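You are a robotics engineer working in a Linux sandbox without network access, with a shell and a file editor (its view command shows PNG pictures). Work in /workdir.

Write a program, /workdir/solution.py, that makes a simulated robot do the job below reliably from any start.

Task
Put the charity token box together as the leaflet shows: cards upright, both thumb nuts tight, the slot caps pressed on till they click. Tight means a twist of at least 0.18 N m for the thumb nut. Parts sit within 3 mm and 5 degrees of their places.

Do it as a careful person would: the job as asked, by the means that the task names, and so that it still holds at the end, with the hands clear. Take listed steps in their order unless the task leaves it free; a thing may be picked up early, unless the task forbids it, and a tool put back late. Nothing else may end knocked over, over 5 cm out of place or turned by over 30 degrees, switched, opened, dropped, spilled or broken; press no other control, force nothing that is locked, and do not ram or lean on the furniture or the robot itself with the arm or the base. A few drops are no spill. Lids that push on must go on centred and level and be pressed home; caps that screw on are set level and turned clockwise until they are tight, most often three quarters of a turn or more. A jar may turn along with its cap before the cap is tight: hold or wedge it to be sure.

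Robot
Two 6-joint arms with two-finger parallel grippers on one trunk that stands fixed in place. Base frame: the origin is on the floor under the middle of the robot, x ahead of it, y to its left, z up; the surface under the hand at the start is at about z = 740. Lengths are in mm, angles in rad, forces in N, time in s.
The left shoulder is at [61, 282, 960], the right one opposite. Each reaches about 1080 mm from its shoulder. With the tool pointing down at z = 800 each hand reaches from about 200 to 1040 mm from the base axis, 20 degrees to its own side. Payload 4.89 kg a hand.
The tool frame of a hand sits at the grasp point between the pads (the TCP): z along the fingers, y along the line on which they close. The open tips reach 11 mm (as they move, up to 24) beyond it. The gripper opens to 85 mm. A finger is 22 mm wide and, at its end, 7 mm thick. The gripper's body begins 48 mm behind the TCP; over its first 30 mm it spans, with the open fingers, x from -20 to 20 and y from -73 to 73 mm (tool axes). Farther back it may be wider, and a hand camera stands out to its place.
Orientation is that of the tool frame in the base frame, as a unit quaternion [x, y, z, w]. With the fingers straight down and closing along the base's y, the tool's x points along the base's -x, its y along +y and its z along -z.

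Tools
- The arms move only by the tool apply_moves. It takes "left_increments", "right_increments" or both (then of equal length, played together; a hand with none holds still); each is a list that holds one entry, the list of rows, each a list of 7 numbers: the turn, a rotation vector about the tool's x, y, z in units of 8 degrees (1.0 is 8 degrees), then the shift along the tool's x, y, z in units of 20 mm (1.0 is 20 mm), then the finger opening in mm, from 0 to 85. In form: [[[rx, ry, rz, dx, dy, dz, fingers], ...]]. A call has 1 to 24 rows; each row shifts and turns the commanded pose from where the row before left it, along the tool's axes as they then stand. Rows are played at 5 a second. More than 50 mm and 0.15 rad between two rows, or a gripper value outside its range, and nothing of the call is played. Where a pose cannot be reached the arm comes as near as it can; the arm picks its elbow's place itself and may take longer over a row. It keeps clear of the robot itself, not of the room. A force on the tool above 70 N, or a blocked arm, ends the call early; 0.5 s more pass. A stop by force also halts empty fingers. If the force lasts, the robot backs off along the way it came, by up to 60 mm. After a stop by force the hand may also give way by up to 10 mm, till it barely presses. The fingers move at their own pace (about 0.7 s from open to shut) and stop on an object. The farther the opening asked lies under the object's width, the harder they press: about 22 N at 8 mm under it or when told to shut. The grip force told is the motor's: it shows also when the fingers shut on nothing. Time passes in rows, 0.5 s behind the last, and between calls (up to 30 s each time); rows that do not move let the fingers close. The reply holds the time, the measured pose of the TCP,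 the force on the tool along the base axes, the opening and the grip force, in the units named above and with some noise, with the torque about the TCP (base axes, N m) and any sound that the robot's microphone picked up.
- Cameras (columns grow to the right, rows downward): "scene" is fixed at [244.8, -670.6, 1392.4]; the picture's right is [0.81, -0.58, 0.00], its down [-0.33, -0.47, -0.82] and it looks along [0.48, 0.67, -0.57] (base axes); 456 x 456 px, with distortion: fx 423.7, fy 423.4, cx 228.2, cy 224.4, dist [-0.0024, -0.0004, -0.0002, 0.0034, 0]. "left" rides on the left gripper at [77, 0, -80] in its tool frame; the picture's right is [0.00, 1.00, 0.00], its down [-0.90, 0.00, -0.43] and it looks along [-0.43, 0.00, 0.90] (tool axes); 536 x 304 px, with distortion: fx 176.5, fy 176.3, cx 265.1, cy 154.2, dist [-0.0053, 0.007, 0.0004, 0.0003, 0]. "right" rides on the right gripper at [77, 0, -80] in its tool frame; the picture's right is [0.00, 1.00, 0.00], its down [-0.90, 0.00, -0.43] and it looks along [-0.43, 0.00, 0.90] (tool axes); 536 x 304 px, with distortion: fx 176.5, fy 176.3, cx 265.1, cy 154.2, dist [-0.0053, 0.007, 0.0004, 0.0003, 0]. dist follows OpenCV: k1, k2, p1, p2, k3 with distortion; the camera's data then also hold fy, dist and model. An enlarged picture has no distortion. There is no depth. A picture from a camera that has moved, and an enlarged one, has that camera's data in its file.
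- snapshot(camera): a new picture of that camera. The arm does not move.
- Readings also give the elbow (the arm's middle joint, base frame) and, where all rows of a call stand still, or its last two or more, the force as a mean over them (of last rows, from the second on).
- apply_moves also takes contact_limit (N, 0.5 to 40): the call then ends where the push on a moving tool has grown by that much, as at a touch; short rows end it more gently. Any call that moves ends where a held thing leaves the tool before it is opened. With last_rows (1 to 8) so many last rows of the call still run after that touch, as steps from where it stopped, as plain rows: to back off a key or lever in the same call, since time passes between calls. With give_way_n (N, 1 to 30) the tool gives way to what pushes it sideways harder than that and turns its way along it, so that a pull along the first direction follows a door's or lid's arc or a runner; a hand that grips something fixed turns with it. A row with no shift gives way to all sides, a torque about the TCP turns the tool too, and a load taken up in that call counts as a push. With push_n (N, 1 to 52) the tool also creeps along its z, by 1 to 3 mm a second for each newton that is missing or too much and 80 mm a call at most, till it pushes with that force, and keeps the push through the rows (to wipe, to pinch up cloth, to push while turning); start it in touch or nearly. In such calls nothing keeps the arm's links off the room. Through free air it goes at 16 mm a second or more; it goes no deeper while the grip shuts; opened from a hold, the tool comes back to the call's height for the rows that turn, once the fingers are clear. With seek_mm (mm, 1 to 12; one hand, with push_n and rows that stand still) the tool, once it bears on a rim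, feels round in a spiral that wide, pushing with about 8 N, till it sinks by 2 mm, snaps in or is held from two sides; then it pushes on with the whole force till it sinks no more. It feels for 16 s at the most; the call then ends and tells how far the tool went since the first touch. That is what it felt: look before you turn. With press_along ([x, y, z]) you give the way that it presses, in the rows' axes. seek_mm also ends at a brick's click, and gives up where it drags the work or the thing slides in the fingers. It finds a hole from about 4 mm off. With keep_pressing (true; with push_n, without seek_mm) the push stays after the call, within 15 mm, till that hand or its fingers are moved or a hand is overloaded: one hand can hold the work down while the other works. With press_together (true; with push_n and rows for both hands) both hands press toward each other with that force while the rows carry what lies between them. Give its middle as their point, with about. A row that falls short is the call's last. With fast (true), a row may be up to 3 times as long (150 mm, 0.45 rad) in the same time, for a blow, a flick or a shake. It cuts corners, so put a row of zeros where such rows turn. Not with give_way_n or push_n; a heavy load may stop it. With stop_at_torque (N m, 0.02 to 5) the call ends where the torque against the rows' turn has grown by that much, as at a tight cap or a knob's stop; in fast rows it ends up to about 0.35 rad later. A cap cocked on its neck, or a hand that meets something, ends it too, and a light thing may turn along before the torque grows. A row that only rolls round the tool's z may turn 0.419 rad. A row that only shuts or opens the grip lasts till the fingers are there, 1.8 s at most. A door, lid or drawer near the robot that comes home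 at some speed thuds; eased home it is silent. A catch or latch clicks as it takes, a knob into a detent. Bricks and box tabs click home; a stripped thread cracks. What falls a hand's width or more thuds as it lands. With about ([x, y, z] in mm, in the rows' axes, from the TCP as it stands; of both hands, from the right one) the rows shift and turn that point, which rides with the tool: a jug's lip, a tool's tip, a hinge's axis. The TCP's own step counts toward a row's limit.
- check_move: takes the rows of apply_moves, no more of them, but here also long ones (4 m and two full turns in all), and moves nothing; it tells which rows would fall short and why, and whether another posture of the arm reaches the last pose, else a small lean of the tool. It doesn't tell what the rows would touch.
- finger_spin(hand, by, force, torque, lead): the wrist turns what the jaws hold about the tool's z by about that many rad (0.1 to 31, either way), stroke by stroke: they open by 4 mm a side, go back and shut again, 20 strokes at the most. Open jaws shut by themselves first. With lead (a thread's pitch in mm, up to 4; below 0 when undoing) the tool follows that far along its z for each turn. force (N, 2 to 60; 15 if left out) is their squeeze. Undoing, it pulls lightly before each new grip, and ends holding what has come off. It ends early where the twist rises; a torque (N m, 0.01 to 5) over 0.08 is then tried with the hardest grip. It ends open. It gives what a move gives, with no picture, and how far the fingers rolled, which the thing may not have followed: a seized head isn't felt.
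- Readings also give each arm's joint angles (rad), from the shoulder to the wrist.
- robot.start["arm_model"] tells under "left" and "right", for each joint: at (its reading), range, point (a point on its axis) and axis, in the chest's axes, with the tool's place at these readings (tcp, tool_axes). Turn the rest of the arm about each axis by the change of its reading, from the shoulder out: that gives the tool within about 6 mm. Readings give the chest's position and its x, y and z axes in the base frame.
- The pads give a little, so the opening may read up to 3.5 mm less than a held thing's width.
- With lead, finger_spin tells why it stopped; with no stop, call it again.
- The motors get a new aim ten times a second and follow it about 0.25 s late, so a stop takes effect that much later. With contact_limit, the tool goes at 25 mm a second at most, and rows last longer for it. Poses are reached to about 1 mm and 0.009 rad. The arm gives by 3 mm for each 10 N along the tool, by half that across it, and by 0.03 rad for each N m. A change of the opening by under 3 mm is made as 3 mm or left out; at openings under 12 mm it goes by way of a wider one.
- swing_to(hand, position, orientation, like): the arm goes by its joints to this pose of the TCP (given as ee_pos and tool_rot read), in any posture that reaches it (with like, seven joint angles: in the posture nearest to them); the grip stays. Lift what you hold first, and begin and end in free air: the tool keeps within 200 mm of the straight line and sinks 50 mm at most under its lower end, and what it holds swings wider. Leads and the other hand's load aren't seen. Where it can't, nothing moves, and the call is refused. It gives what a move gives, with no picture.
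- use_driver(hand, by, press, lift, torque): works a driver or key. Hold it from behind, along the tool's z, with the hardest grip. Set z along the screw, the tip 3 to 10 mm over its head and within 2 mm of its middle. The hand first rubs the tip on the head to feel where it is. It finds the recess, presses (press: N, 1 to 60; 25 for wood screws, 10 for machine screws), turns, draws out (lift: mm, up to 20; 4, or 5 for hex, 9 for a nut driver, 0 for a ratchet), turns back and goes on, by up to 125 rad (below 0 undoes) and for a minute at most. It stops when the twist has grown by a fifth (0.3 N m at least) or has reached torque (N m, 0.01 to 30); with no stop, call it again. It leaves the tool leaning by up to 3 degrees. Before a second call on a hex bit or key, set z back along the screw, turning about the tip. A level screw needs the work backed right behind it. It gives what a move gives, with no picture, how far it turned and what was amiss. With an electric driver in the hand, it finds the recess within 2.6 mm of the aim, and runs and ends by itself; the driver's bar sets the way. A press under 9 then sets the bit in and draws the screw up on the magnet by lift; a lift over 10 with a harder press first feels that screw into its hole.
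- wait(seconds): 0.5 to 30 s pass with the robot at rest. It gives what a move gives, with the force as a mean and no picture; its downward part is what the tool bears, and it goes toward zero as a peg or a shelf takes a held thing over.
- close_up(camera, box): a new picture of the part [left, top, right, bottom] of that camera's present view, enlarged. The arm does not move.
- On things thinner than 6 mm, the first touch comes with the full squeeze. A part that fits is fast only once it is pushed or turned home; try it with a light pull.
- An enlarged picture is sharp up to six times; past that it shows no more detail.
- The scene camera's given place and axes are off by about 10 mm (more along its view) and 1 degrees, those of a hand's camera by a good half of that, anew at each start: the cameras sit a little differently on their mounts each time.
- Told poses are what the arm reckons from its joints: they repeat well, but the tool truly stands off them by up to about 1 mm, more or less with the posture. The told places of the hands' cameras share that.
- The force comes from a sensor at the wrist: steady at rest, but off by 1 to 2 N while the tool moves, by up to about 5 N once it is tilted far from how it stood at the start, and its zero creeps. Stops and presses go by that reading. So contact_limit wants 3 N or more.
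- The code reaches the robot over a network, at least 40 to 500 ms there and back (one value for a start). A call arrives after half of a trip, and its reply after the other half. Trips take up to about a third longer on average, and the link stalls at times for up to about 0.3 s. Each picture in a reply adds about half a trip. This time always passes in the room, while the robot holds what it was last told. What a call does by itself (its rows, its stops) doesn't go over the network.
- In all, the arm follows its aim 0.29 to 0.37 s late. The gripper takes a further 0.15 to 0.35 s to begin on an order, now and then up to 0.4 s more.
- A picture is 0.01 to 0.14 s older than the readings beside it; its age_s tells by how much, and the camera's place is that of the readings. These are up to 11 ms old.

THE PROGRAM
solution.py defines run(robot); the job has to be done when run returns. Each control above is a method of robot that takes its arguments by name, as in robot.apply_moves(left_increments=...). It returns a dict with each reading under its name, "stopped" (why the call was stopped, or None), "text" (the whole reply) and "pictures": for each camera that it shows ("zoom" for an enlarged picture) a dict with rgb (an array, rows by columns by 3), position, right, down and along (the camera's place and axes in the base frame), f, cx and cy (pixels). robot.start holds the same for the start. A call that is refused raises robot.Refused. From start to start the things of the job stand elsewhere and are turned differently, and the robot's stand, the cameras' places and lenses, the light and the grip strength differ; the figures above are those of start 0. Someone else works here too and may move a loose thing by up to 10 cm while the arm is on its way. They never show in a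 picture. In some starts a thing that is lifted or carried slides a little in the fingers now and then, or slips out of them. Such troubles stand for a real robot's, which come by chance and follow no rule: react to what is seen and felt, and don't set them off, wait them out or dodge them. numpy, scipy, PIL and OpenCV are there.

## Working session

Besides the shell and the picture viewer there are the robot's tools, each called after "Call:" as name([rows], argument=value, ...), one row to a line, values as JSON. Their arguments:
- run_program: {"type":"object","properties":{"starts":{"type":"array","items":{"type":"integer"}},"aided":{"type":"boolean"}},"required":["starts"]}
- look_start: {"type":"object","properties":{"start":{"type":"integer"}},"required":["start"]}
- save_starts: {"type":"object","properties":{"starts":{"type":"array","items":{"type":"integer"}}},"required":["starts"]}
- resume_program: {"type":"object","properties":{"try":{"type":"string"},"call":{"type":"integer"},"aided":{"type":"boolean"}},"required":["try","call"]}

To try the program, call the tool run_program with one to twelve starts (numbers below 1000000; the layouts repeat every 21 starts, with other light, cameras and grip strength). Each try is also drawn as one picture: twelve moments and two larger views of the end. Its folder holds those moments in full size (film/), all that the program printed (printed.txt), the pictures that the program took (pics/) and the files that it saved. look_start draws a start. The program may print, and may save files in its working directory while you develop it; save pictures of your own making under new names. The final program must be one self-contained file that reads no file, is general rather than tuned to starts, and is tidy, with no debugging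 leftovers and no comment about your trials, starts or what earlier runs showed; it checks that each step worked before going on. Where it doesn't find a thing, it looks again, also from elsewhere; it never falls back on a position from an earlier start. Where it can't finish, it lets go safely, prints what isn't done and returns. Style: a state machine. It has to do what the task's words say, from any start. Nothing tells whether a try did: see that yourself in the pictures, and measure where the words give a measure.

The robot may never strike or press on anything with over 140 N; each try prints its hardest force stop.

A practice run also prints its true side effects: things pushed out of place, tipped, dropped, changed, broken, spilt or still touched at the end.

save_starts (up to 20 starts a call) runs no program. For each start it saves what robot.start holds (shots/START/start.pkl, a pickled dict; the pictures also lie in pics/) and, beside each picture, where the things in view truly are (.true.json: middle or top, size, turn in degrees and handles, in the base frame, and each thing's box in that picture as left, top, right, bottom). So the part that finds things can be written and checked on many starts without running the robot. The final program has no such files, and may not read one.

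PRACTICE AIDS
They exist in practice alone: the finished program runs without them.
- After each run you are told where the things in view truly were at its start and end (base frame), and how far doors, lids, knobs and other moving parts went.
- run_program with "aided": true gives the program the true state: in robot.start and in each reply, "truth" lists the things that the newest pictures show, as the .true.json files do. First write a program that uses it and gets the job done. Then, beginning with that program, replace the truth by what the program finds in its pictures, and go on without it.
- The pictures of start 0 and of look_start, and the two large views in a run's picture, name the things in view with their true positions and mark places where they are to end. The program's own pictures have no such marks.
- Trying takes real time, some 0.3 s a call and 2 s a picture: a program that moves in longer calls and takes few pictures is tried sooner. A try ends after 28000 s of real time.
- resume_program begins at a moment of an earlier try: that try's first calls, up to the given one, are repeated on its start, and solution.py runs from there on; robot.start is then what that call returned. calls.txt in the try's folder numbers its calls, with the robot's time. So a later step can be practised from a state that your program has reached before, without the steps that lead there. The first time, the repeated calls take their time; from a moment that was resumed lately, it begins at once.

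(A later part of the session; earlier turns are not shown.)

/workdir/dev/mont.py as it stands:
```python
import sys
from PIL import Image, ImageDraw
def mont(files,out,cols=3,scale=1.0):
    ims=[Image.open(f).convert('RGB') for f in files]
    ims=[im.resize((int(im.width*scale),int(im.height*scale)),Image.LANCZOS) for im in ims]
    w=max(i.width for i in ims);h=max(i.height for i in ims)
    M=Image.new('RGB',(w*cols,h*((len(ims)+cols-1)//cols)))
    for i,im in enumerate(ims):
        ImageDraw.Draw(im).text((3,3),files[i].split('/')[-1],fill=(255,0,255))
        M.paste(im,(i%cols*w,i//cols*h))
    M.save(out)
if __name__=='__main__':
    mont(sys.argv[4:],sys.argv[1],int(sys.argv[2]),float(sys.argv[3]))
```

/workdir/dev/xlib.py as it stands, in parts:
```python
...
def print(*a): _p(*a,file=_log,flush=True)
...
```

View /workdir/view/a.png

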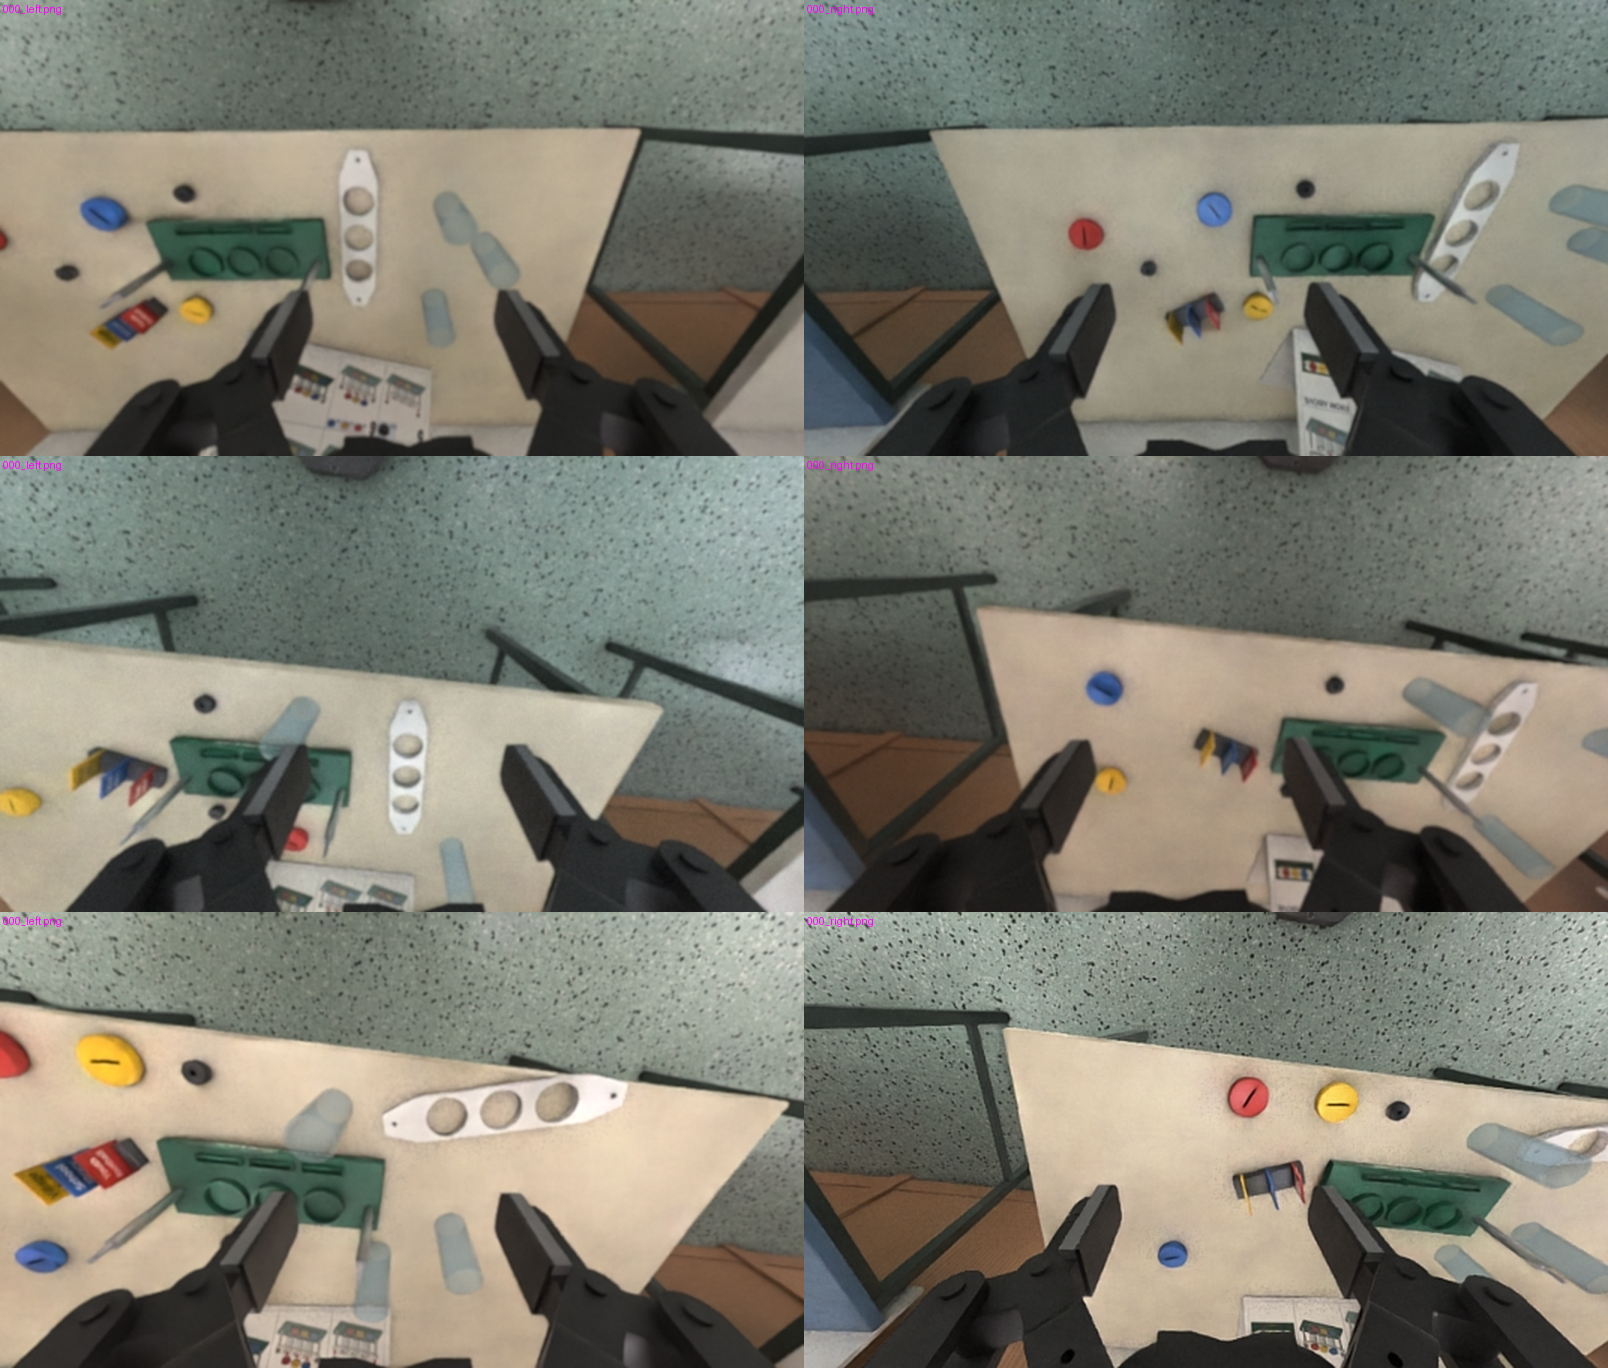

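View /workdir/view/b.png

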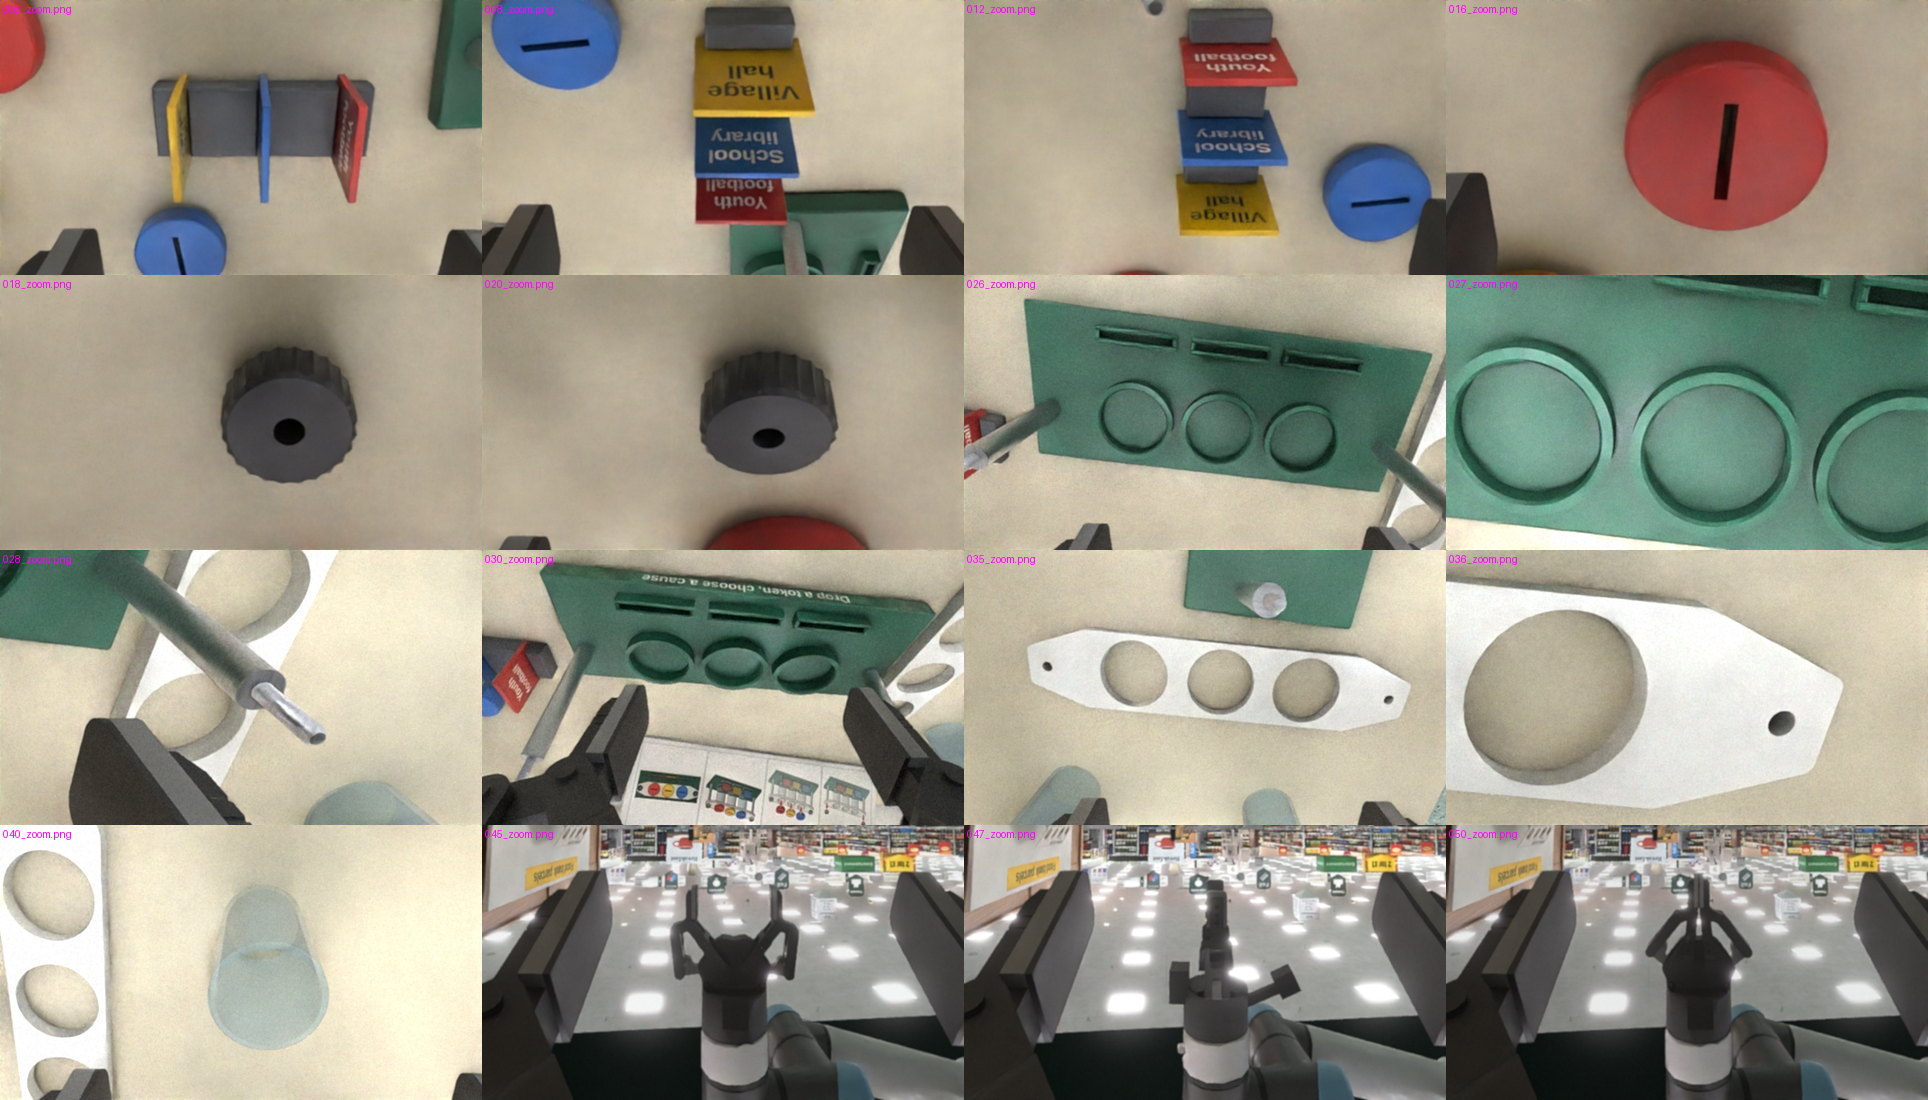

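```bash
cd /workdir; python3 - <<'E'
import pickle,json,numpy as np
np.set_printoptions(precision=1,suppress=True,linewidth=160)
for s in [0,1,2,5,7,12,21,22,26,33,40]:
    d=pickle.load(open(f'shots/{s}/start.pkl','rb'))
    t=json.load(open(f'shots/{s}/pics/000_left.true.json'))['things']
    print(s,np.array(d['chest position']),np.array(d['left_ee_pos']),np.array(d['right_ee_pos']),[round(d['pictures'][c]['f'],1) for c in('left','right')],d['pictures']['left']['rgb'].shape,set(x['foot_top_z'][0] for x in t),[x['centre'] for x in t if 'base' in x['name']],[x['size'] for x in t if 'plate' in x['name']])
print(d.keys()); print(d['arm_model']['left']); print(d['pictures']['left'].keys()); print(d['chest axes'])
E
grep -n "SPIN" runs/010_start4/log.txt | cut -c1-420 | head -8; tail -12 runs/011_start4/log.txt | cut -c1-300; grep -n "TRUTH" runs/009_start4/log.txt | tail -1 | cut -c1-900
```

```text
0 [  0.2   0.  960.1] [ 649.9  288.2 1083.8] [ 643.2 -226.2 1083. ] [176.5, 176.5] (304, 536, 3) {745.0, 740.0} [[797.0, 7.0, 809.0]] [[298.0, 61.0, 12.0]]
1 [  0.3  -0.3 960. ] [ 598.9  308.5 1001.6] [ 522.5 -203.1 1037.1] [176.5, 176.5] (304, 536, 3) {745.0, 740.0} [[819.0, 48.0, 809.0]] [[298.0, 61.0, 12.0]]
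2 [  0.1  -0.1 960.1] [ 506.8  239.4 1066.2] [ 532.4 -175.5  989.6] [176.5, 176.5] (304, 536, 3) {745.0, 740.0} [[797.0, 115.0, 809.0]] [[298.0, 61.0, 12.0]]
5 [ -0.1  -0.2 960.1] [ 693.4  401.8 1043.6] [ 548.2 -117.5  993.2] [176.5, 176.5] (304, 536, 3) {745.0, 740.0} [[831.0, 208.0, 809.0]] [[298.0, 61.0, 12.0]]
7 [  0.1  -0.1 960.1] [ 576.   180.4 1033.4] [ 584.8 -356.  1065.2] [176.5, 176.5] (304, 536, 3) {745.0, 740.0} [] [[298.0, 61.0, 12.0]]
12 [ -0.2  -0.  960.1] [651.7 284.8 991. ] [ 566.4 -286.3 1062.4] [176.5, 176.5] (304, 536, 3) {745.0, 740.0} [[789.0, -15.0, 809.0]] [[298.0, 61.0, 12.0]]
21 [  0.    0.2 960. ] [ 527.   191.4 1060.8] [ 394.1 -601.4 1044.3] [176.5, 176.5] (304, 536, 3) {745.0, 740.0} [[797.0, 7.0, 809.0]] [[298.0, 61.0, 12.0]]
22 [  0.1  -0.  959.9] [ 669.5  364.8 1018.2] [ 543.4 -138.3 1085.5] [176.5, 176.5] (304, 536, 3) {745.0, 740.0} [[819.0, 48.0, 809.0]] [[298.0, 61.0, 12.0]]
26 [ -0.   -0.1 960. ] [ 660.5  387.3 1069.9] [ 555.6  -71.9 1031.1] [176.5, 176.5] (304, 536, 3) {745.0, 740.0} [[831.0, 208.0, 809.0]] [[298.0, 61.0, 12.0]]
33 [  0.   -0.2 960. ] [641.1 158.4 990.2] [ 575.1 -360.8 1040.2] [176.5, 176.5] (304, 536, 3) {745.0, 740.0} [[789.0, -15.0, 809.0]] [[298.0, 61.0, 12.0]]
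40 [  0.1  -0.1 960.2] [ 580.4  289.  1009.8] [ 616.7 -231.7  984.9] [176.5, 176.5] (304, 536, 3) {745.0, 740.0} [[820.0, 59.0, 809.0]] [[298.0, 61.0, 12.0]]
dict_keys(['stopped', 'text', 'time_s', 'left_ee_pos', 'left_tool_rot', 'left_force', 'left_torque', 'left_opening', 'left_grip_force', 'left_joint angles', 'left_elbow', 'right_ee_pos', 'right_tool_rot', 'right_force', 'right_torque', 'right_opening', 'right_grip_force', 'right_joint angles', 'right_elbow', 'chest position', 'chest axes', 'pictures', 'arm_model'])
{'at': [-0.00646, 0.11729, 0.0, 1.79315, 1.91009, 1.5708, -0.00698], 'range': [[-2.96706, 2.96706], [-1.65806, 1.95477], [0.0, 0.0], [0.03491, 2.86234], [-1.15192, 4.76475], [-2.96706, 2.96706], [-3.05433, 3.05433]], 'point': [[60.0, 420.0, 0.0], [60.9, 282.0, 0.0], [60.9, 282.0, 0.0], [109.8, 413.3, 422.1], [479.4, 415.7, 291.5], [480.2, 288.7, 291.5], [580.2, 289.4, 191.5]], 'axis': [[0.0, 0.0, -1.0], [-0.0065, 1.0, 0.0], [0.0, 0.0, 0.0], [-0.0065, 1.0, 0.0], [0.0065, -1.0, 0.0], [1.0, 0.0065, -0.0002], [0.0002, 0.0001, 1.0]], 'slides': [False, False, False, False, False, False, False], 'tcp': [580.2, 289.4, 49.5], 'tool_axes': [[-1.0, 0.0004, 0.0002], [0.0004, 1.0, -0.0001], [-0.0002, -0.0001, -1.0]]}
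dict_keys(['position', 'right', 'down', 'along', 'f', 'cx', 'cy', 'fy', 'dist', 'model', 'age_s', 'rgb'])
[[1.0, -0.0005, 0.0], [0.0005, 1.0, 0.0], [0.0, 0.0, 1.0]]
15:SPIN 250.7 [810.2, -168.5, 900.4] [0.94, 0.341, 0.004, -0.003] 41.1 [-0.3, 0.0, -0.3] [-0.01, -0.04, 0.0] fingers rolled: 18.151 | strokes: 7 ['stopped', 'text', 'time_s', 'fingers rolled', 'strokes', 'truth', 'pictures']
17:SPIN 314.6 [809.5, -168.3, 899.0] [0.939, 0.343, 0.009, 0.005] 41.1 [-0.8, 0.0, -0.3] [0.01, -0.13, 0.0] fingers rolled: 15.708 | strokes: 6 ['stopped', 'text', 'time_s', 'fingers rolled', 'strokes', 'truth', 'pictures']
19:SPIN 360.4 [809.5, -168.0, 898.6] [0.717, -0.697, 0.008, -0.004] 41.1 [-1.0, -0.5, 0.1] [0.07, -0.13, -0.01] fingers rolled: 4.206 | strokes: 5 | stopped: the twist at the wrist rose to the torque asked for ['stopped', 'text', 'time_s', 'fingers rolled', 'strokes', 'truth', 'pictures']
38:SPIN 450.8 [806.2, 102.1, 904.0] [0.985, 0.172, 0.003, 0.007] 41.6 [0.5, 0.1, -0.4] [-0.01, 0.07, 0.02] fingers rolled: 18.5 | strokes: 7 ['stopped', 'text', 'time_s', 'fingers rolled', 'strokes', 'truth', 'pictures']
40:SPIN 515.6 [806.5, 102.0, 901.0] [0.985, 0.173, -0.001, 0.005] 41.1 [0.3, 0.1, -0.4] [0.01, 0.05, 0.01] fingers rolled: 15.708 | strokes: 6 ['stopped', 'text', 'time_s', 'fingers rolled', 'strokes', 'truth', 'pictures']
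42:SPIN 562.4 [806.3, 102.0, 900.1] [-0.079, 0.997, -0.005, 0.001] 41.1 [0.3, 0.4, -0.3] [-0.05, 0.08, 0.0] fingers rolled: 6.301 | strokes: 5 | stopped: the twist at the wrist rose to the torque asked for ['stopped', 'text', 'time_s', 'fingers rolled', 'strokes', 'truth', 'pictures']
TRUTH [('blue slot cap', [290.9, 21.5, -8.5], -75.0, 0, {}), ('yellow slot cap', [-0.1, 18.5, 114.5], -89.0, 0, {}), ('red slot cap', [67.9, 17.8, 115.5], -89.0, 0, {}), ('token box base', [-0.3, -0.5, 51.5], -89.0, 0, {})]
21 go right [808.5  -33.11 921.5 ] err [  0.7    0.11 -13.1 ] [-0.33  0.32 -0.2 ] op 0.0 F [-0.5, -1.4, -0.6] stop None t 638.4
22 go right [ 809.21 -101.11  911.5 ] err [-0.61  1.21 -1.1 ] [ 0.32  0.16 -0.2 ] op 0.0 F [-0.3, -0.8, -0.7] stop None t 640.4
23 go right [ 809.21 -101.11  911.5 ] err [ 0.09 -0.79  0.9 ] [-0.16 -0.   -0.2 ] op 0.0 F [-0.4, -0.8, -0.7] stop None t 642.2
24 go right [ 809.21 -101.11  901.5 ] err [ 0.29 -0.49  5.3 ] [-0.16 -0.    0.29] op 0.0 F [-0.6, -1.2, 0.4] stop stopped in row 5 (right hand): the force on the tool changed by as much as was asked; the commanded pose now lies on the row's line, as far along as the tool got t 643.9
    right joints allow a turn about the tool's z of: [1.222, -4.712] | stopped in row 5 (right hand): the force on the tool changed by as much as was asked; the commanded pose now lies on the row's line, as far along as the tool got
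TRUTH [('blue slot cap', [290.9, 21.5, -8.5], -75.0, 0, {}), ('yellow slot cap', [-0.1, 18.5, 114.5], -89.0, 0, {}), ('red slot cap', [67.9, 17.8, 115.5], -89.0, 0, {}), ('token box base', [-0.3, -0.5, 51.5], -89.0, 0, {})]
P [809.7, -102.2, 905.2] [-9.4, -4.1, 43.0] 645.8 right joints allow a turn about the tool's z of: [1.222, -4.712] | heard: snap ['stopped', 'text', 'time_s', 'heard', 'truth', 'pictures']
TRUTH [('blue slot cap', [290.9, 21.5, -8.5], -75.0, 0, {}), ('yellow slot cap', [-0.1, 18.5, 114.5], -89.0, 0, {}), ('red slot cap', [67.9, 17.8, 114.5], -89.0, 0, {}), ('token box base', [-0.3, -0.5, 51.5], -89.0, 0, {})]
28 go right [ 809.21 -101.11  941.5 ] err [  0.39   0.61 -24.2 ] [-0.    0.49 -0.2 ] op 0.0 F [-0.5, -0.5, -1.0] stop None t 646.9
grip 85.1 0.0 [-0.4, -0.6, -0.6] right joints allow a turn about the tool's z of: [1.222, -4.712]
30 zoom right [160, 124, 369, 243] (306, 536, 3) 452.0 269.6 78.1
122:TRUTH [('top plate', [-0.1, 18.5, 106.0], -89.0, 0), ('token box base', [-0.3, -0.5, 53.0], -89.0, 0)]
```

```bash
cd /workdir; python3 dev/mont.py view/a.png 4 0.9 $(ls runs/009_start4/pics/*zoom.png | tail -14) $(ls runs/010_start4/pics/*zoom.png | tail -10)
```

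```text
(no output)
```

View /workdir/view/a.png

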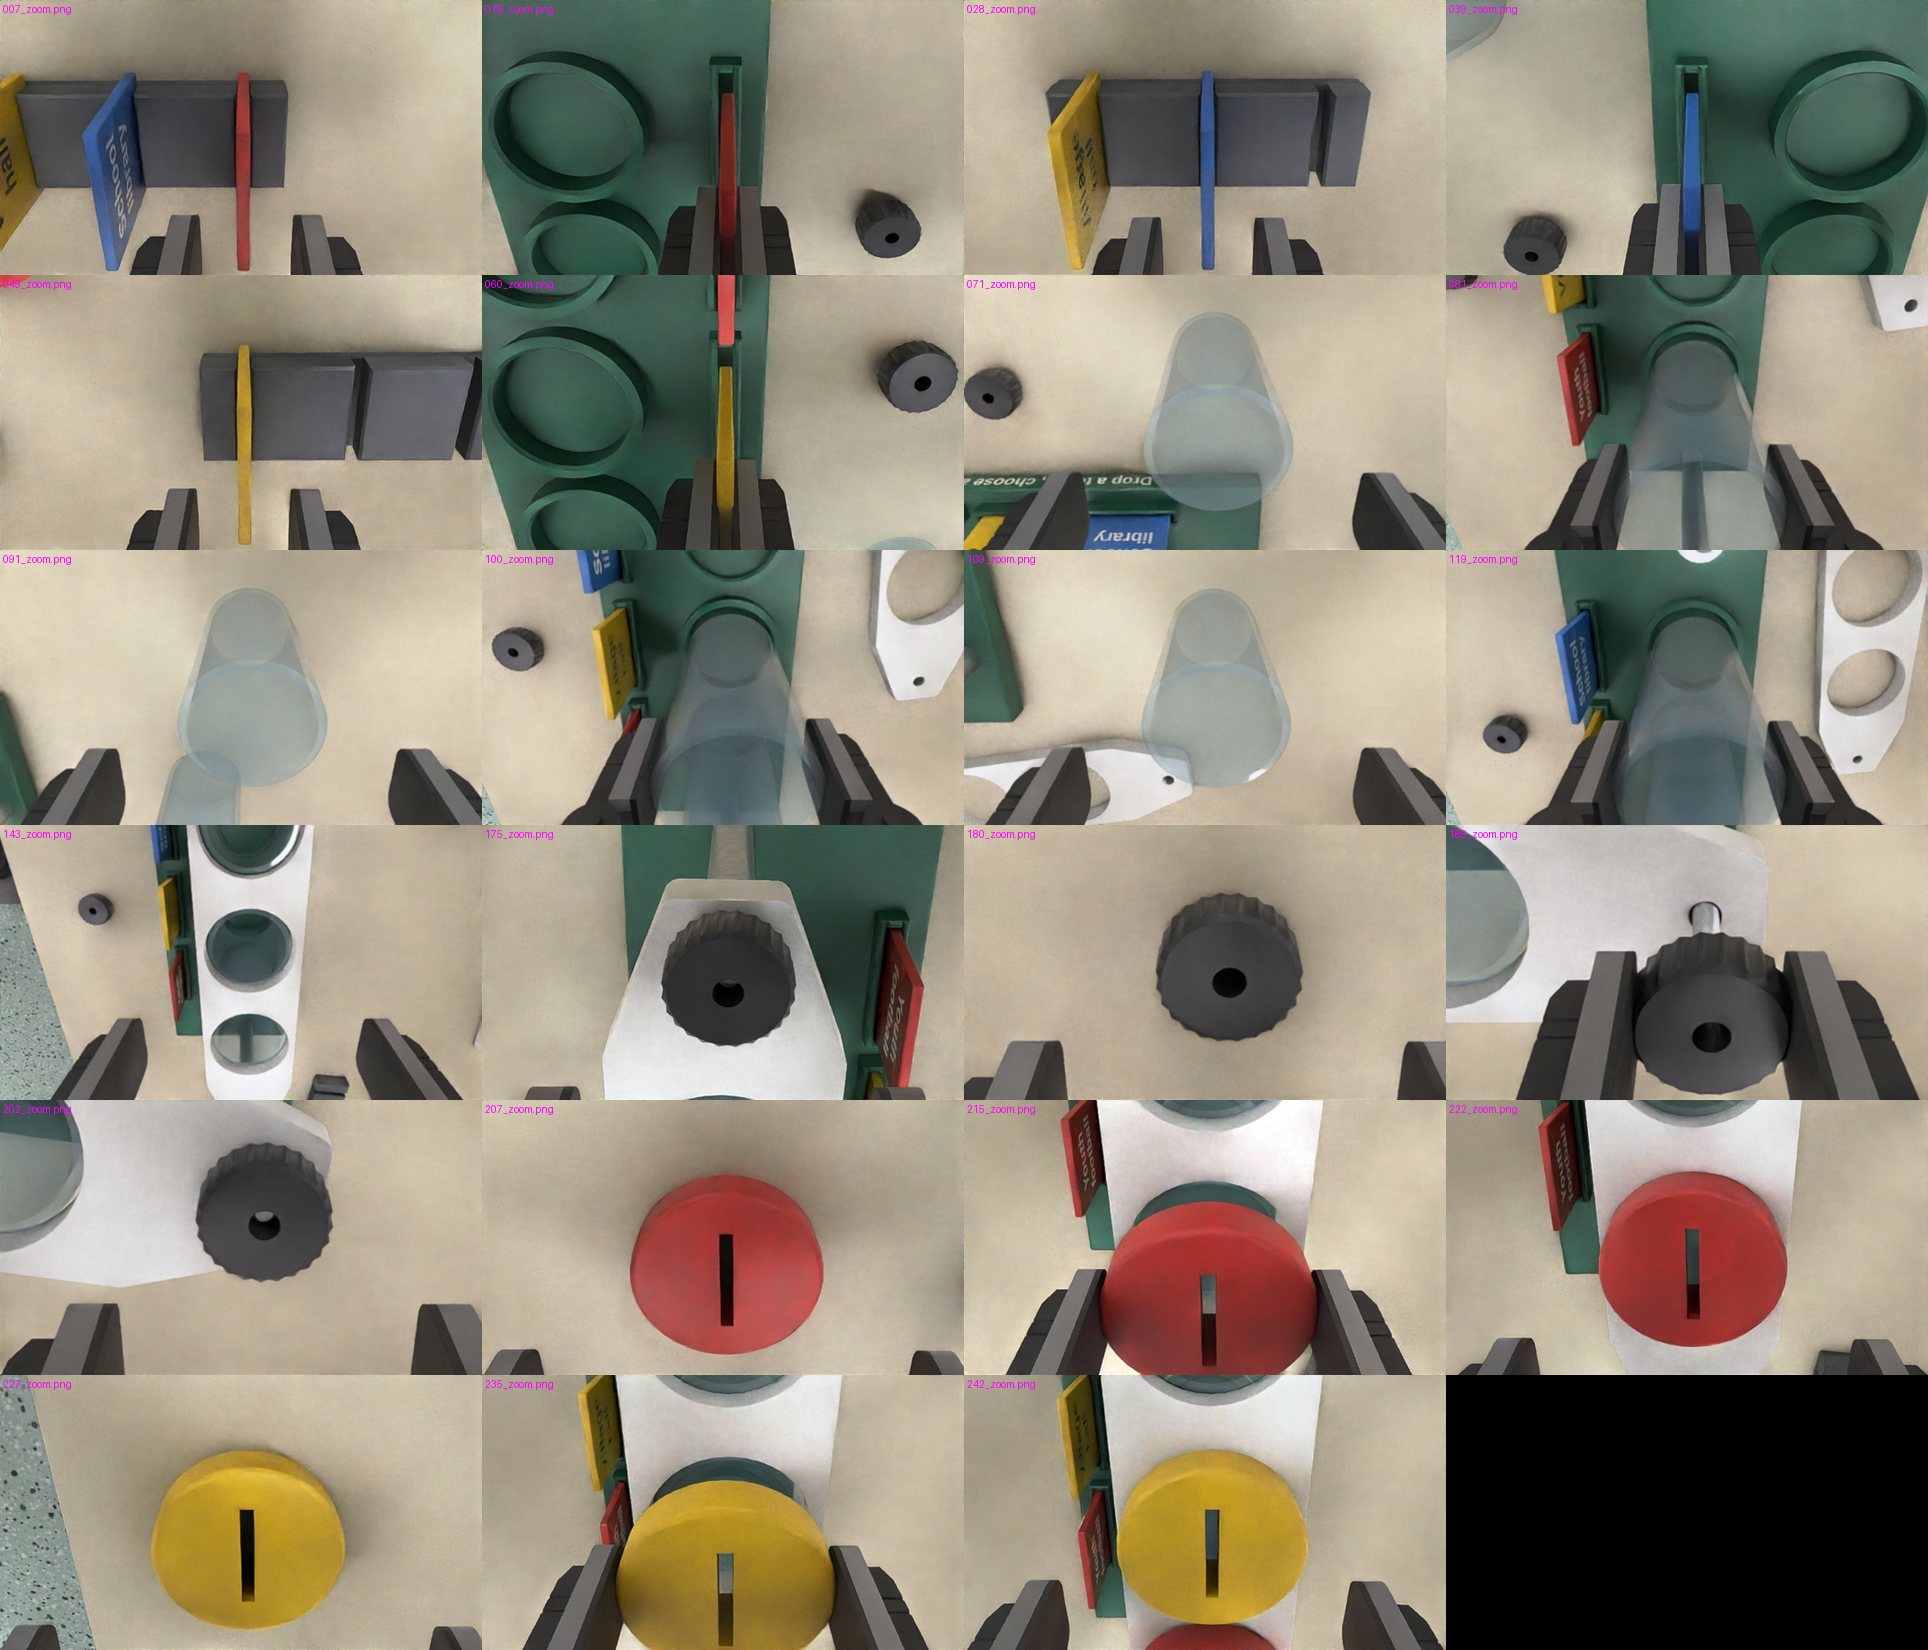

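```bash
mkdir -p /workdir/dev/src; cd /workdir/dev/src; cat > p1_geom.py <<'E'
"""Puts the charity token box together: cards, tubes, top plate, thumb nuts, slot caps.

The hand cameras find the parts by colour and measure them by their edges. Each part is planned,
picked, measured in the fingers, set in under a force limit and looked at again. Parts that no
arm can take straight to their place are first moved to a free spot. `Job` is the state machine.

Lengths are in mm, angles in rad, forces in N; places are in the robot's base frame.
"""
from dataclasses import dataclass, field

import cv2
import numpy as np
from scipy import ndimage
from scipy.spatial.transform import Rotation

deg = np.radians

TABLE = 740.0                       # height of the table top
AREA = (570, 1150, -660, 740)       # x and y range of the table that is searched
CLEAR = TABLE + 160                 # all that travels stays above this height
UP = np.array([0.0, 0.0, 1.0])
DOWN = np.diag([-1.0, 1.0, -1.0])   # tool pointing down, camera on the robot's side


# ---------------------------------------------------------------------------------- geometry

def turn(rotvec):
    return Rotation.from_rotvec(rotvec).as_matrix()


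def rotvec(R):
    return Rotation.from_matrix(R).as_rotvec()


def spin(angle):
    c, s = np.cos(angle), np.sin(angle)
    return np.array([[c, -s, 0], [s, c, 0], [0, 0, 1]])


def wrap(angle, period=2 * np.pi):
    return (angle + period / 2) % period - period / 2


def swing(a, b):
    """The shortest turn from direction a to direction b, as a rotation vector."""
    axis = np.cross(a, b)
    size = np.linalg.norm(axis)
    return axis * np.arctan2(size, a @ b) / max(size, 1e-12)


class Pose:
    """A place p and an orientation R. Calling it carries points into the outer frame."""

    def __init__(self, p=(0, 0, 0), R=np.eye(3)):
        self.p, self.R = np.array(p, float), np.array(R, float)

    def __matmul__(self, other):
        return Pose(self(other.p), self.R @ other.R)

    def __call__(self, points):
        return np.asarray(points) @ self.R.T + self.p

    def inverse(self):
        return Pose(-self.p @ self.R, self.R.T)

    def shifted(self, by):
        return Pose(self.p + by, self.R)

    def raised(self, by):
        return self.shifted(by * UP)

    def turned(self, by):
        return Pose(self.p, turn(by) @ self.R)

    @property
    def yaw(self):
        return np.arctan2(self.R[1, 0], self.R[0, 0])

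    @property
    def tilt(self):
        return np.arccos(np.clip(self.R[2, 2], -1, 1))


def circle(radius, x=0.0, y=0.0, corners=48):
    a = np.linspace(0, 2 * np.pi, corners, endpoint=False)
    return np.c_[x + radius * np.cos(a), y + radius * np.sin(a)]


def oblong(length, width, x=0.0, y=0.0):
    return np.array([[1, 1], [-1, 1], [-1, -1], [1, -1]]) * [length / 2, width / 2] + [x, y]


def prism(outline, *heights):
    """The corners of a flat outline at each of the heights."""
    return np.vstack([np.c_[outline, np.full(len(outline), z)] for z in heights])


def block(xs, ys, zs):
    return np.array([[x, y, z] for x in xs for y in ys for z in zs], float)


def hull(points):
    """Indices of the convex hull of points in a plane, in order."""
    return cv2.convexHull(np.float32(points), returnPoints=False).ravel()

E
cat > p2_arm.py <<'E'

# -------------------------------------------------------------------------------------- arms

def fingertip(opening):
    """How far the fingertips reach beyond the TCP."""
    return np.interp(opening, [0, 10, 28, 50, 60, 72, 85], [24, 24.2, 23.6, 20.9, 19, 15.7, 11])


def finger_blocks(opening):
    """Pads, their backings and the links of both fingers as x, y, z ranges in the tool frame."""
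    w, tip = opening / 2, fingertip(opening)
    one = [((-11, 11), (w, w + 7), (tip - 38, tip)),
           ((-8, 8), (w, w + 13), (tip - 40, tip - 6)),
           ((-14, 14), (w, w + 20), (tip - 56, tip - 32)),
           ((-14, 14), (w, w + 31), (tip - 62, tip - 40))]
    return [(xs, (side * ys[0], side * ys[1]), zs) for xs, ys, zs in one for side in (1, -1)]


BODY_BLOCKS = [((-22, 22), (-55, 55), (-70, -46)),      # palm
               ((-24, 24), (-76, 76), (-105, -62)),     # knuckles
               ((-60, 42), (-42, 42), (-190, -72)),     # housing
               ((42, 104), (-24, 24), (-132, -71))]     # camera


class Arm:
    """One arm: what it can reach, how it moves and what its camera sees."""

    STRETCH = 812       # farthest distance from the shoulder to the first wrist joint
    ROLL = 2.8          # farthest roll of the tool from the arm's plane

    def __init__(self, link, side):
        self.link, self.side = link, side
        self.sign = 1 if side == "left" else -1
        self.shoulder = np.add(link.reading["chest position"], [60, 420 * self.sign, 0])
        self.home = Pose([500, 520 * self.sign, 1060], DOWN)
        self.lens = link.robot.start["pictures"][side]
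        self.mount = Pose()     # the camera's true place in the frame of its told place
        self.asked = 85.0       # the opening last asked for

    def read(self, name):
        return self.link.reading[f"{self.side}_{name}"]

    @property
    def pose(self):
        return Pose(self.read("ee_pos"), Rotation.from_quat(self.read("tool_rot")).as_matrix())

    def wrist(self, tool):
        """The wrist's three joints from the hand inward, and the bearing of the arm's plane."""
        outer = tool.p - 242 * tool.R[:, 2]
        x, y, _ = outer - self.shoulder
        bearing = np.arctan2(y, x) + self.sign * np.arcsin(134 / max(np.hypot(x, y), 134))
        across = np.array([-np.sin(bearing), np.cos(bearing), 0])
        offset = np.cross(tool.R[:, 2], across)
        middle = outer - 100 * offset / np.linalg.norm(offset)
        return np.array([outer, middle, middle + 134 * self.sign * across]), bearing

    def stretch(self, tool):
        return np.linalg.norm(self.wrist(tool)[0][2] - self.shoulder)

    def angles(self, tool):
        """The tool's yaw, counted the way the wrist can get there, and its lean as a turn."""
        lean = swing(-UP, tool.R[:, 2])
        bearing = self.wrist(tool)[1]
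        yaw = Pose(R=turn(-lean) @ tool.R @ DOWN).yaw
        return bearing + wrap(yaw - bearing), lean

    def roll(self, tool):
        return self.angles(tool)[0] - self.wrist(tool)[1]

    def reaches(self, tool):
        return self.stretch(tool) <= self.STRETCH and abs(self.roll(tool)) <= self.ROLL

    def outward(self, point):
        """The axis about which the tool leans away from the shoulder."""
        x, y, _ = point - self.shoulder
        return np.array([y, -x, 0]) / np.hypot(x, y)

    def eased(self, tool):
        """The pose, leaning outward and then drawn in as far as it takes to reach it."""
        axis = self.outward(tool.p)
        while self.stretch(tool) > self.STRETCH:
            leaning = tool.turned(axis * deg(0.5))
            if self.stretch(leaning) < self.stretch(tool) - 0.3:
                tool = leaning
            else:
                tool = tool.shifted(np.cross(axis, UP) * 3)
        return tool

    def between(self, start, end, step=45):
        """Reachable poses one row apart from start to end."""
        (yaw0, lean0), (yaw1, lean1) = self.angles(start), self.angles(end)
        turning = np.linalg.norm(lean1 - lean0 + (yaw1 - yaw0) * UP)
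        count = int(max(np.linalg.norm(end.p - start.p) / step, turning / 0.13)) + 1
        return [self.eased(Pose(start.p + t * (end.p - start.p),
                                turn(lean0 + t * (lean1 - lean0))
                                @ spin(yaw0 + t * (yaw1 - yaw0)) @ DOWN))
                for t in np.arange(1, count + 1) / count]

    def play(self, rows, **options):
        rows = [[float(v) for v in row] + [float(self.asked)] for row in rows]
        return self.link.call("apply_moves", **{f"{self.side}_increments": [rows]}, **options)

    def follow(self, poses, **options):
        """Moves through the poses; tells why it stopped early, if it did."""
        rows, last = [], self.pose
        for pose in poses:
            roll = rotvec(last.R.T @ pose.R)
            count = int(max(np.linalg.norm(roll) / 0.145, np.linalg.norm(pose.p - last.p) / 49)) + 1
            for i in range(count):
                axes = last.R @ turn(roll * i / count)
                rows.append(np.r_[roll / deg(8), (pose.p - last.p) @ axes / 20] / count)
            last = pose
        for first in range(0, len(rows), 24):
            stopped = self.play(rows[first:first + 24], **options)["stopped"]
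            if stopped:
                return stopped
        return None

    def move(self, goal, step=45, **options):
        return self.follow(self.between(self.pose, goal, step), **options)

    def travel(self, goal, hanging=25.0):
        """Goes up, across and down to the goal with what hangs below the TCP clear of all."""
        start, height = self.pose, CLEAR + hanging
        corners = [start, start.raised(max(0, height - start.p[2])),
                   goal.raised(max(0, height - goal.p[2])), goal]
        legs = [self.between(a, b) for a, b in zip(corners, corners[1:]) if a.p is not b.p]
        return self.follow(sum(legs, []))

    def grip(self, opening):
        """Asks for an opening and tells the opening that the fingers came to."""
        self.asked = min(opening, 85.0)
        self.play([np.zeros(6)])
        return self.read("opening")

    def viewpoint(self, point, distance, yaw, lean=0.0):
        """A pose that has the point in the part of the picture that the fingers leave free."""
        axis = self.outward(point)
        for angle in np.arange(lean, deg(70), deg(1)):
            R = turn(axis * angle) @ spin(yaw) @ DOWN
            tool = Pose(point - R @ (CAMERA.p + distance * np.array([-0.2, 0, 0.98])), R)
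            if self.stretch(tool) <= self.STRETCH:
                break
        return self.eased(tool)

    def look(self, points=None):
        """An enlarged picture that takes in the points, or a wide one."""
        height, width = self.lens["rgb"].shape[:2]
        middle, half = np.array([width / 2, 0.0]), 0.32 * width
        if points is not None:
            rays = (self.pose @ CAMERA @ self.mount).inverse()(points)
            pixels = rays[:, :2] / np.maximum(rays[:, 2:], 1) * self.lens["f"]
            pixels = np.clip(pixels + [self.lens["cx"], self.lens["cy"]], 0, [width, height])
            middle = (pixels.min(0) + pixels.max(0)) / 2
            half = np.clip(np.max(np.ptp(pixels, axis=0) * [1, width / height]) / 2, 50, width / 2)
        half = half * np.array([1, height / width])
        middle = np.clip(middle, half, [width, height] - half)
        box = [int(round(v)) for v in (*(middle - half), *(middle + half))]
        return View(self, self.link.call("close_up", camera=self.side, box=box)["pictures"]["zoom"])


CAMERA = Pose([77, 0, -80], turn([0, -deg(25.5), 0]) @ spin(deg(90)))   # in the tool frame


class Link:
    """The calls to the robot, and its newest readings."""

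    def __init__(self, robot):
        self.robot, self.reading = robot, robot.start

    def call(self, name, **arguments):
        reply = getattr(self.robot, name)(**arguments)
        if "left_ee_pos" in reply:
            self.reading = reply
        return reply

E
cat > ../c1.py <<'E'

import pickle
class View:
    def __init__(s,arm,pic): 
        REC.append(dict(side=arm.side,pic=pic,pos=arm.read('ee_pos'),rot=arm.read('tool_rot'),opening=arm.read('opening'),tag=TAG[0]))
REC=[];TAG=['']
def run(robot):
    log=open('log.txt','w'); np.set_printoptions(precision=2,suppress=True)
    truth={}
    class L(Link):
        def call(s,name,**k):
            r=Link.call(s,name,**k)
            for t in r.get('truth') or []: truth[(t['name'],round(t['centre'][0]/25),round(t['centre'][1]/25))]=t
            if r['stopped']: print('STOP',r['stopped'],file=log)
            return r
    link=L(robot); arms=[Arm(link,s) for s in('left','right')]
    def go(a,p):
        a.travel(p); q=a.eased(p); print(a.side,q.p,a.pose.p-q.p,np.degrees(rotvec(a.pose.R@q.R.T)),link.reading['time_s'],file=log)
    for a in arms: go(a,a.home)
    TAG[0]='survey'
    for a in arms:
        for x,y,lean in((710,430,0),(900,430,10),(900,140,10),(710,140,0)):
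            go(a,Pose([x,40+y*a.sign,1050],turn([0,-deg(lean),0])@DOWN)); a.look()
        go(a,a.home)
    B=[t for t in truth.values() if 'base' in t['name']][0]; B=Pose([*B['centre'][:2],750],spin(deg(B['yaw'])))
    TAG[0]='cal'
    for a in arms:
        bearing=a.wrist(Pose(B.p,DOWN))[1]
        for yaw,d,lean in((-135,300,0),(-80,380,0),(-30,270,0),(30,300,25),(80,380,0),(135,300,0)):
            go(a,a.viewpoint(B.p,d,bearing+deg(yaw),deg(lean))); a.look(B(prism(oblong(340,160),0)))
        go(a,a.home)
    pickle.dump(dict(views=REC,truth=list(truth.values()),start={k:v for k,v in robot.start.items()}),open('data.pkl','wb'))
E
cd /workdir; cat dev/src/p1_geom.py dev/src/p2_arm.py dev/c1.py > solution.py; python3 -c "
import solution as s, numpy as np
print(s.CAMERA.R.T.round(3))"
```

```text
[[ 0.     1.     0.   ]
 [-0.903  0.    -0.431]
 [-0.431  0.     0.903]]
```

Call:
run_program(starts=[7,17], aided=true)

```text
start 7: the program ran to its end; ended at 81 s after 46 calls; force stops 0; side effects: none; picture: runs/013_start7/film.png
truly, at the start (base frame, mm): token tube middle [710.0, 25.0, 791.0], turned 98.0 degrees; token tube middle [1045.0, 290.0, 791.0], turned -101.0 degrees; token tube middle [814.0, 390.0, 791.0], turned 150.0 degrees; top plate middle [843.0, 192.0, 746.0], turned -1.0 degrees; blue cause card middle [825.0, -302.0, 770.0], turned -26.0 degrees; yellow cause card middle [807.0, -339.0, 770.0], turned -26.0 degrees; red cause card middle [843.0, -264.0, 770.0], turned -26.0 degrees; thumb nut middle [695.0, -126.0, 748.0], turned -28.0 degrees; thumb nut middle [933.0, -175.0, 748.0], turned 82.0 degrees; blue slot cap middle [696.0, -509.0, 749.0], turned -124.0 degrees; yellow slot cap middle [900.0,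 -528.0, 749.0], turned -18.0 degrees; red slot cap middle [1012.0, -38.0, 749.0], turned 40.0 degrees; card rack middle [825.0, -302.0, 748.0], turned -116.0 degrees
truly, at the end (base frame, mm): token tube middle [710.0, 25.0, 791.0], turned 98.0 degrees; token tube middle [1045.0, 290.0, 791.0], turned -101.0 degrees; token tube middle [814.0, 390.0, 791.0], turned 150.0 degrees; top plate middle [843.0, 192.0, 746.0], turned -1.0 degrees; blue cause card middle [825.0, -302.0, 770.0], turned -26.0 degrees; yellow cause card middle [807.0, -339.0, 770.0], turned -26.0 degrees; red cause card middle [843.0, -264.0, 770.0], turned -26.0 degrees; thumb nut middle [695.0, -126.0, 748.0], turned -28.0 degrees; thumb nut middle [933.0, -175.0, 748.0], turned 82.0 degrees; blue slot cap middle [696.0, -509.0, 749.0], turned -124.0 degrees; yellow slot cap middle [900.0, -528.0, 749.0], turned -18.0 degrees; red slot cap middle [1012.0, -38.0, 749.0], turned 40.0 degrees

start 17: the program ran to its end; ended at 81 s after 46 calls; force stops 0; side effects: none; picture: runs/013_start17/film.png
truly, at the start (base frame, mm): token tube middle [709.0, 101.0, 791.0], turned -28.0 degrees; token tube middle [922.0, 332.0, 791.0], turned -144.0 degrees; token tube middle [1093.0, 248.0, 791.0], turned -61.0 degrees; top plate middle [845.0, 223.0, 746.0], turned -5.0 degrees; blue cause card middle [780.0, -281.0, 770.0], turned 2.0 degrees; yellow cause card middle [781.0, -323.0, 770.0], turned 2.0 degrees; red cause card middle [778.0, -239.0, 770.0], turned 2.0 degrees; thumb nut middle [641.0, -334.0, 748.0], turned 54.0 degrees; thumb nut middle [972.0, 23.0, 748.0], turned -77.0 degrees; blue slot cap middle [688.0, -120.0, 749.0], turned 180.0 degrees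; yellow slot cap middle [872.0, -243.0, 749.0], turned -139.0 degrees; red slot cap middle [987.0, -168.0, 749.0], turned 98.0 degrees; card rack middle [780.0, -281.0, 748.0], turned -88.0 degrees; token box base middle [826.0, 18.0, 809.0], turned -95.0 degrees
truly, at the end (base frame, mm): token tube middle [709.0, 101.0, 791.0], turned -28.0 degrees; token tube middle [922.0, 332.0, 791.0], turned -144.0 degrees; token tube middle [1093.0, 248.0, 791.0], turned -61.0 degrees; top plate middle [845.0, 223.0, 746.0], turned -5.0 degrees; blue cause card middle [780.0, -281.0, 770.0], turned 2.0 degrees; yellow cause card middle [781.0, -323.0, 770.0], turned 2.0 degrees; red cause card middle [778.0, -239.0, 770.0], turned 2.0 degrees; thumb nut middle [641.0, -334.0, 748.0], turned 54.0 degrees; thumb nut middle [972.0, 23.0, 748.0], turned -77.0 degrees; blue slot cap middle [688.0, -120.0, 749.0], turned 180.0 degrees; yellow slot cap middle [872.0, -243.0, 749.0], turned -139.0 degrees; red slot cap middle [987.0, -168.0, 749.0], turned 98.0 degrees
```

```bash
cd /workdir; cat runs/013_start7/log.txt; python3 dev/mont.py view/a.png 4 0.9 $(ls runs/013_start7/pics/*zoom.png)
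```

```text
left [ 500.  520. 1060.] [-0.3 -0.6 -0.1] [-0.11  0.    0.  ] 2.7
right [ 500. -520. 1060.] [-0.4 -0.5 -0.1] [ 0.11 -0.11  0.  ] 4.9
left [ 710.  470. 1050.] [0.1 0.4 0.2] [0. 0. 0.] 7.1
left [ 900.  470. 1050.] [-0.5 -0.2 -0.3] [0.   0.02 0.  ] 9.3
left [ 900.  180. 1050.] [0.7 0.  0.1] [ 0.  -0.1  0. ] 12.0
left [ 710.  180. 1050.] [-0.6  0.2  0.4] [0.23 0.   0.  ] 14.3
left [ 500.  520. 1060.] [-0.1  0.5 -1.6] [-0.34  0.11  0.  ] 17.4
right [ 710. -390. 1050.] [-0.2 -0.2 -0.3] [ 0.   -0.11  0.  ] 19.8
right [ 900. -390. 1050.] [-0.5 -0.3 -0.3] [0.11 0.36 0.01] 22.1
right [ 900. -100. 1050.] [ 0.9 -0.1 -0.8] [-0.28 -0.09 -0.13] 25.7
right [ 710. -100. 1050.] [-0.1  0.1  0.4] [ 0.11 -0.11 -0.11] 28.9
right [ 500. -520. 1060.] [ 1.6 -0.8 -0.7] [0.11 0.   0.34] 32.5
left [810.69 -60.4  963.18] [-0.39  0.    0.62] [ 0.05  0.16 -0.03] 38.0
left [ 809.77  -44.89 1040.83] [-0.17 -0.01  0.27] [ 0.08 -0.26 -0.04] 40.9
left [833.24 -68.23 935.82] [-0.94 -0.37  0.08] [-0.13  0.34 -0.01] 43.6
left [774.91  -9.78 949.58] [0.79 0.28 0.12] [-0.19 -0.22  0.1 ] 46.7
left [ 810.55  -43.09 1040.8 ] [-0.45 -0.41  0.1 ] [ 0.03 -0.22  0.23] 49.6
left [823.37 -40.28 963.39] [ 0.23 -0.12 -0.29] [-0.1  -0.01 -0.52] 52.5
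left [ 500.  520. 1060.] [-2.9 -2.   2.9] [0.23 0.23 0.34] 56.8
right [827.73 -74.85 964.  ] [-0.03 -0.05  1.  ] [ 0.06 -0.1   0.2 ] 61.3
right [ 831.81  -63.05 1042.36] [ 0.09 -0.25  0.54] [ 0.11  0.03 -0.15] 64.2
right [858.31 -65.61 934.6 ] [ 0.69 -0.19  0.2 ] [-0.11  0.01  0.11] 66.9
right [764.45 -86.49 950.66] [-0.15  0.09  0.24] [-0.05 -0.24 -0.09] 70.0
right [ 831.27  -61.15 1042.36] [0.13 0.05 0.04] [ 0.03  0.04 -0.21] 72.9
right [821.15 -51.73 964.  ] [ 0.05  0.13 -0.4 ] [0.2  0.3  0.15] 75.8
right [ 500. -520. 1060.] [-0.6  0.3  1. ] [-0.11 -0.23 -0.23] 81.2
```

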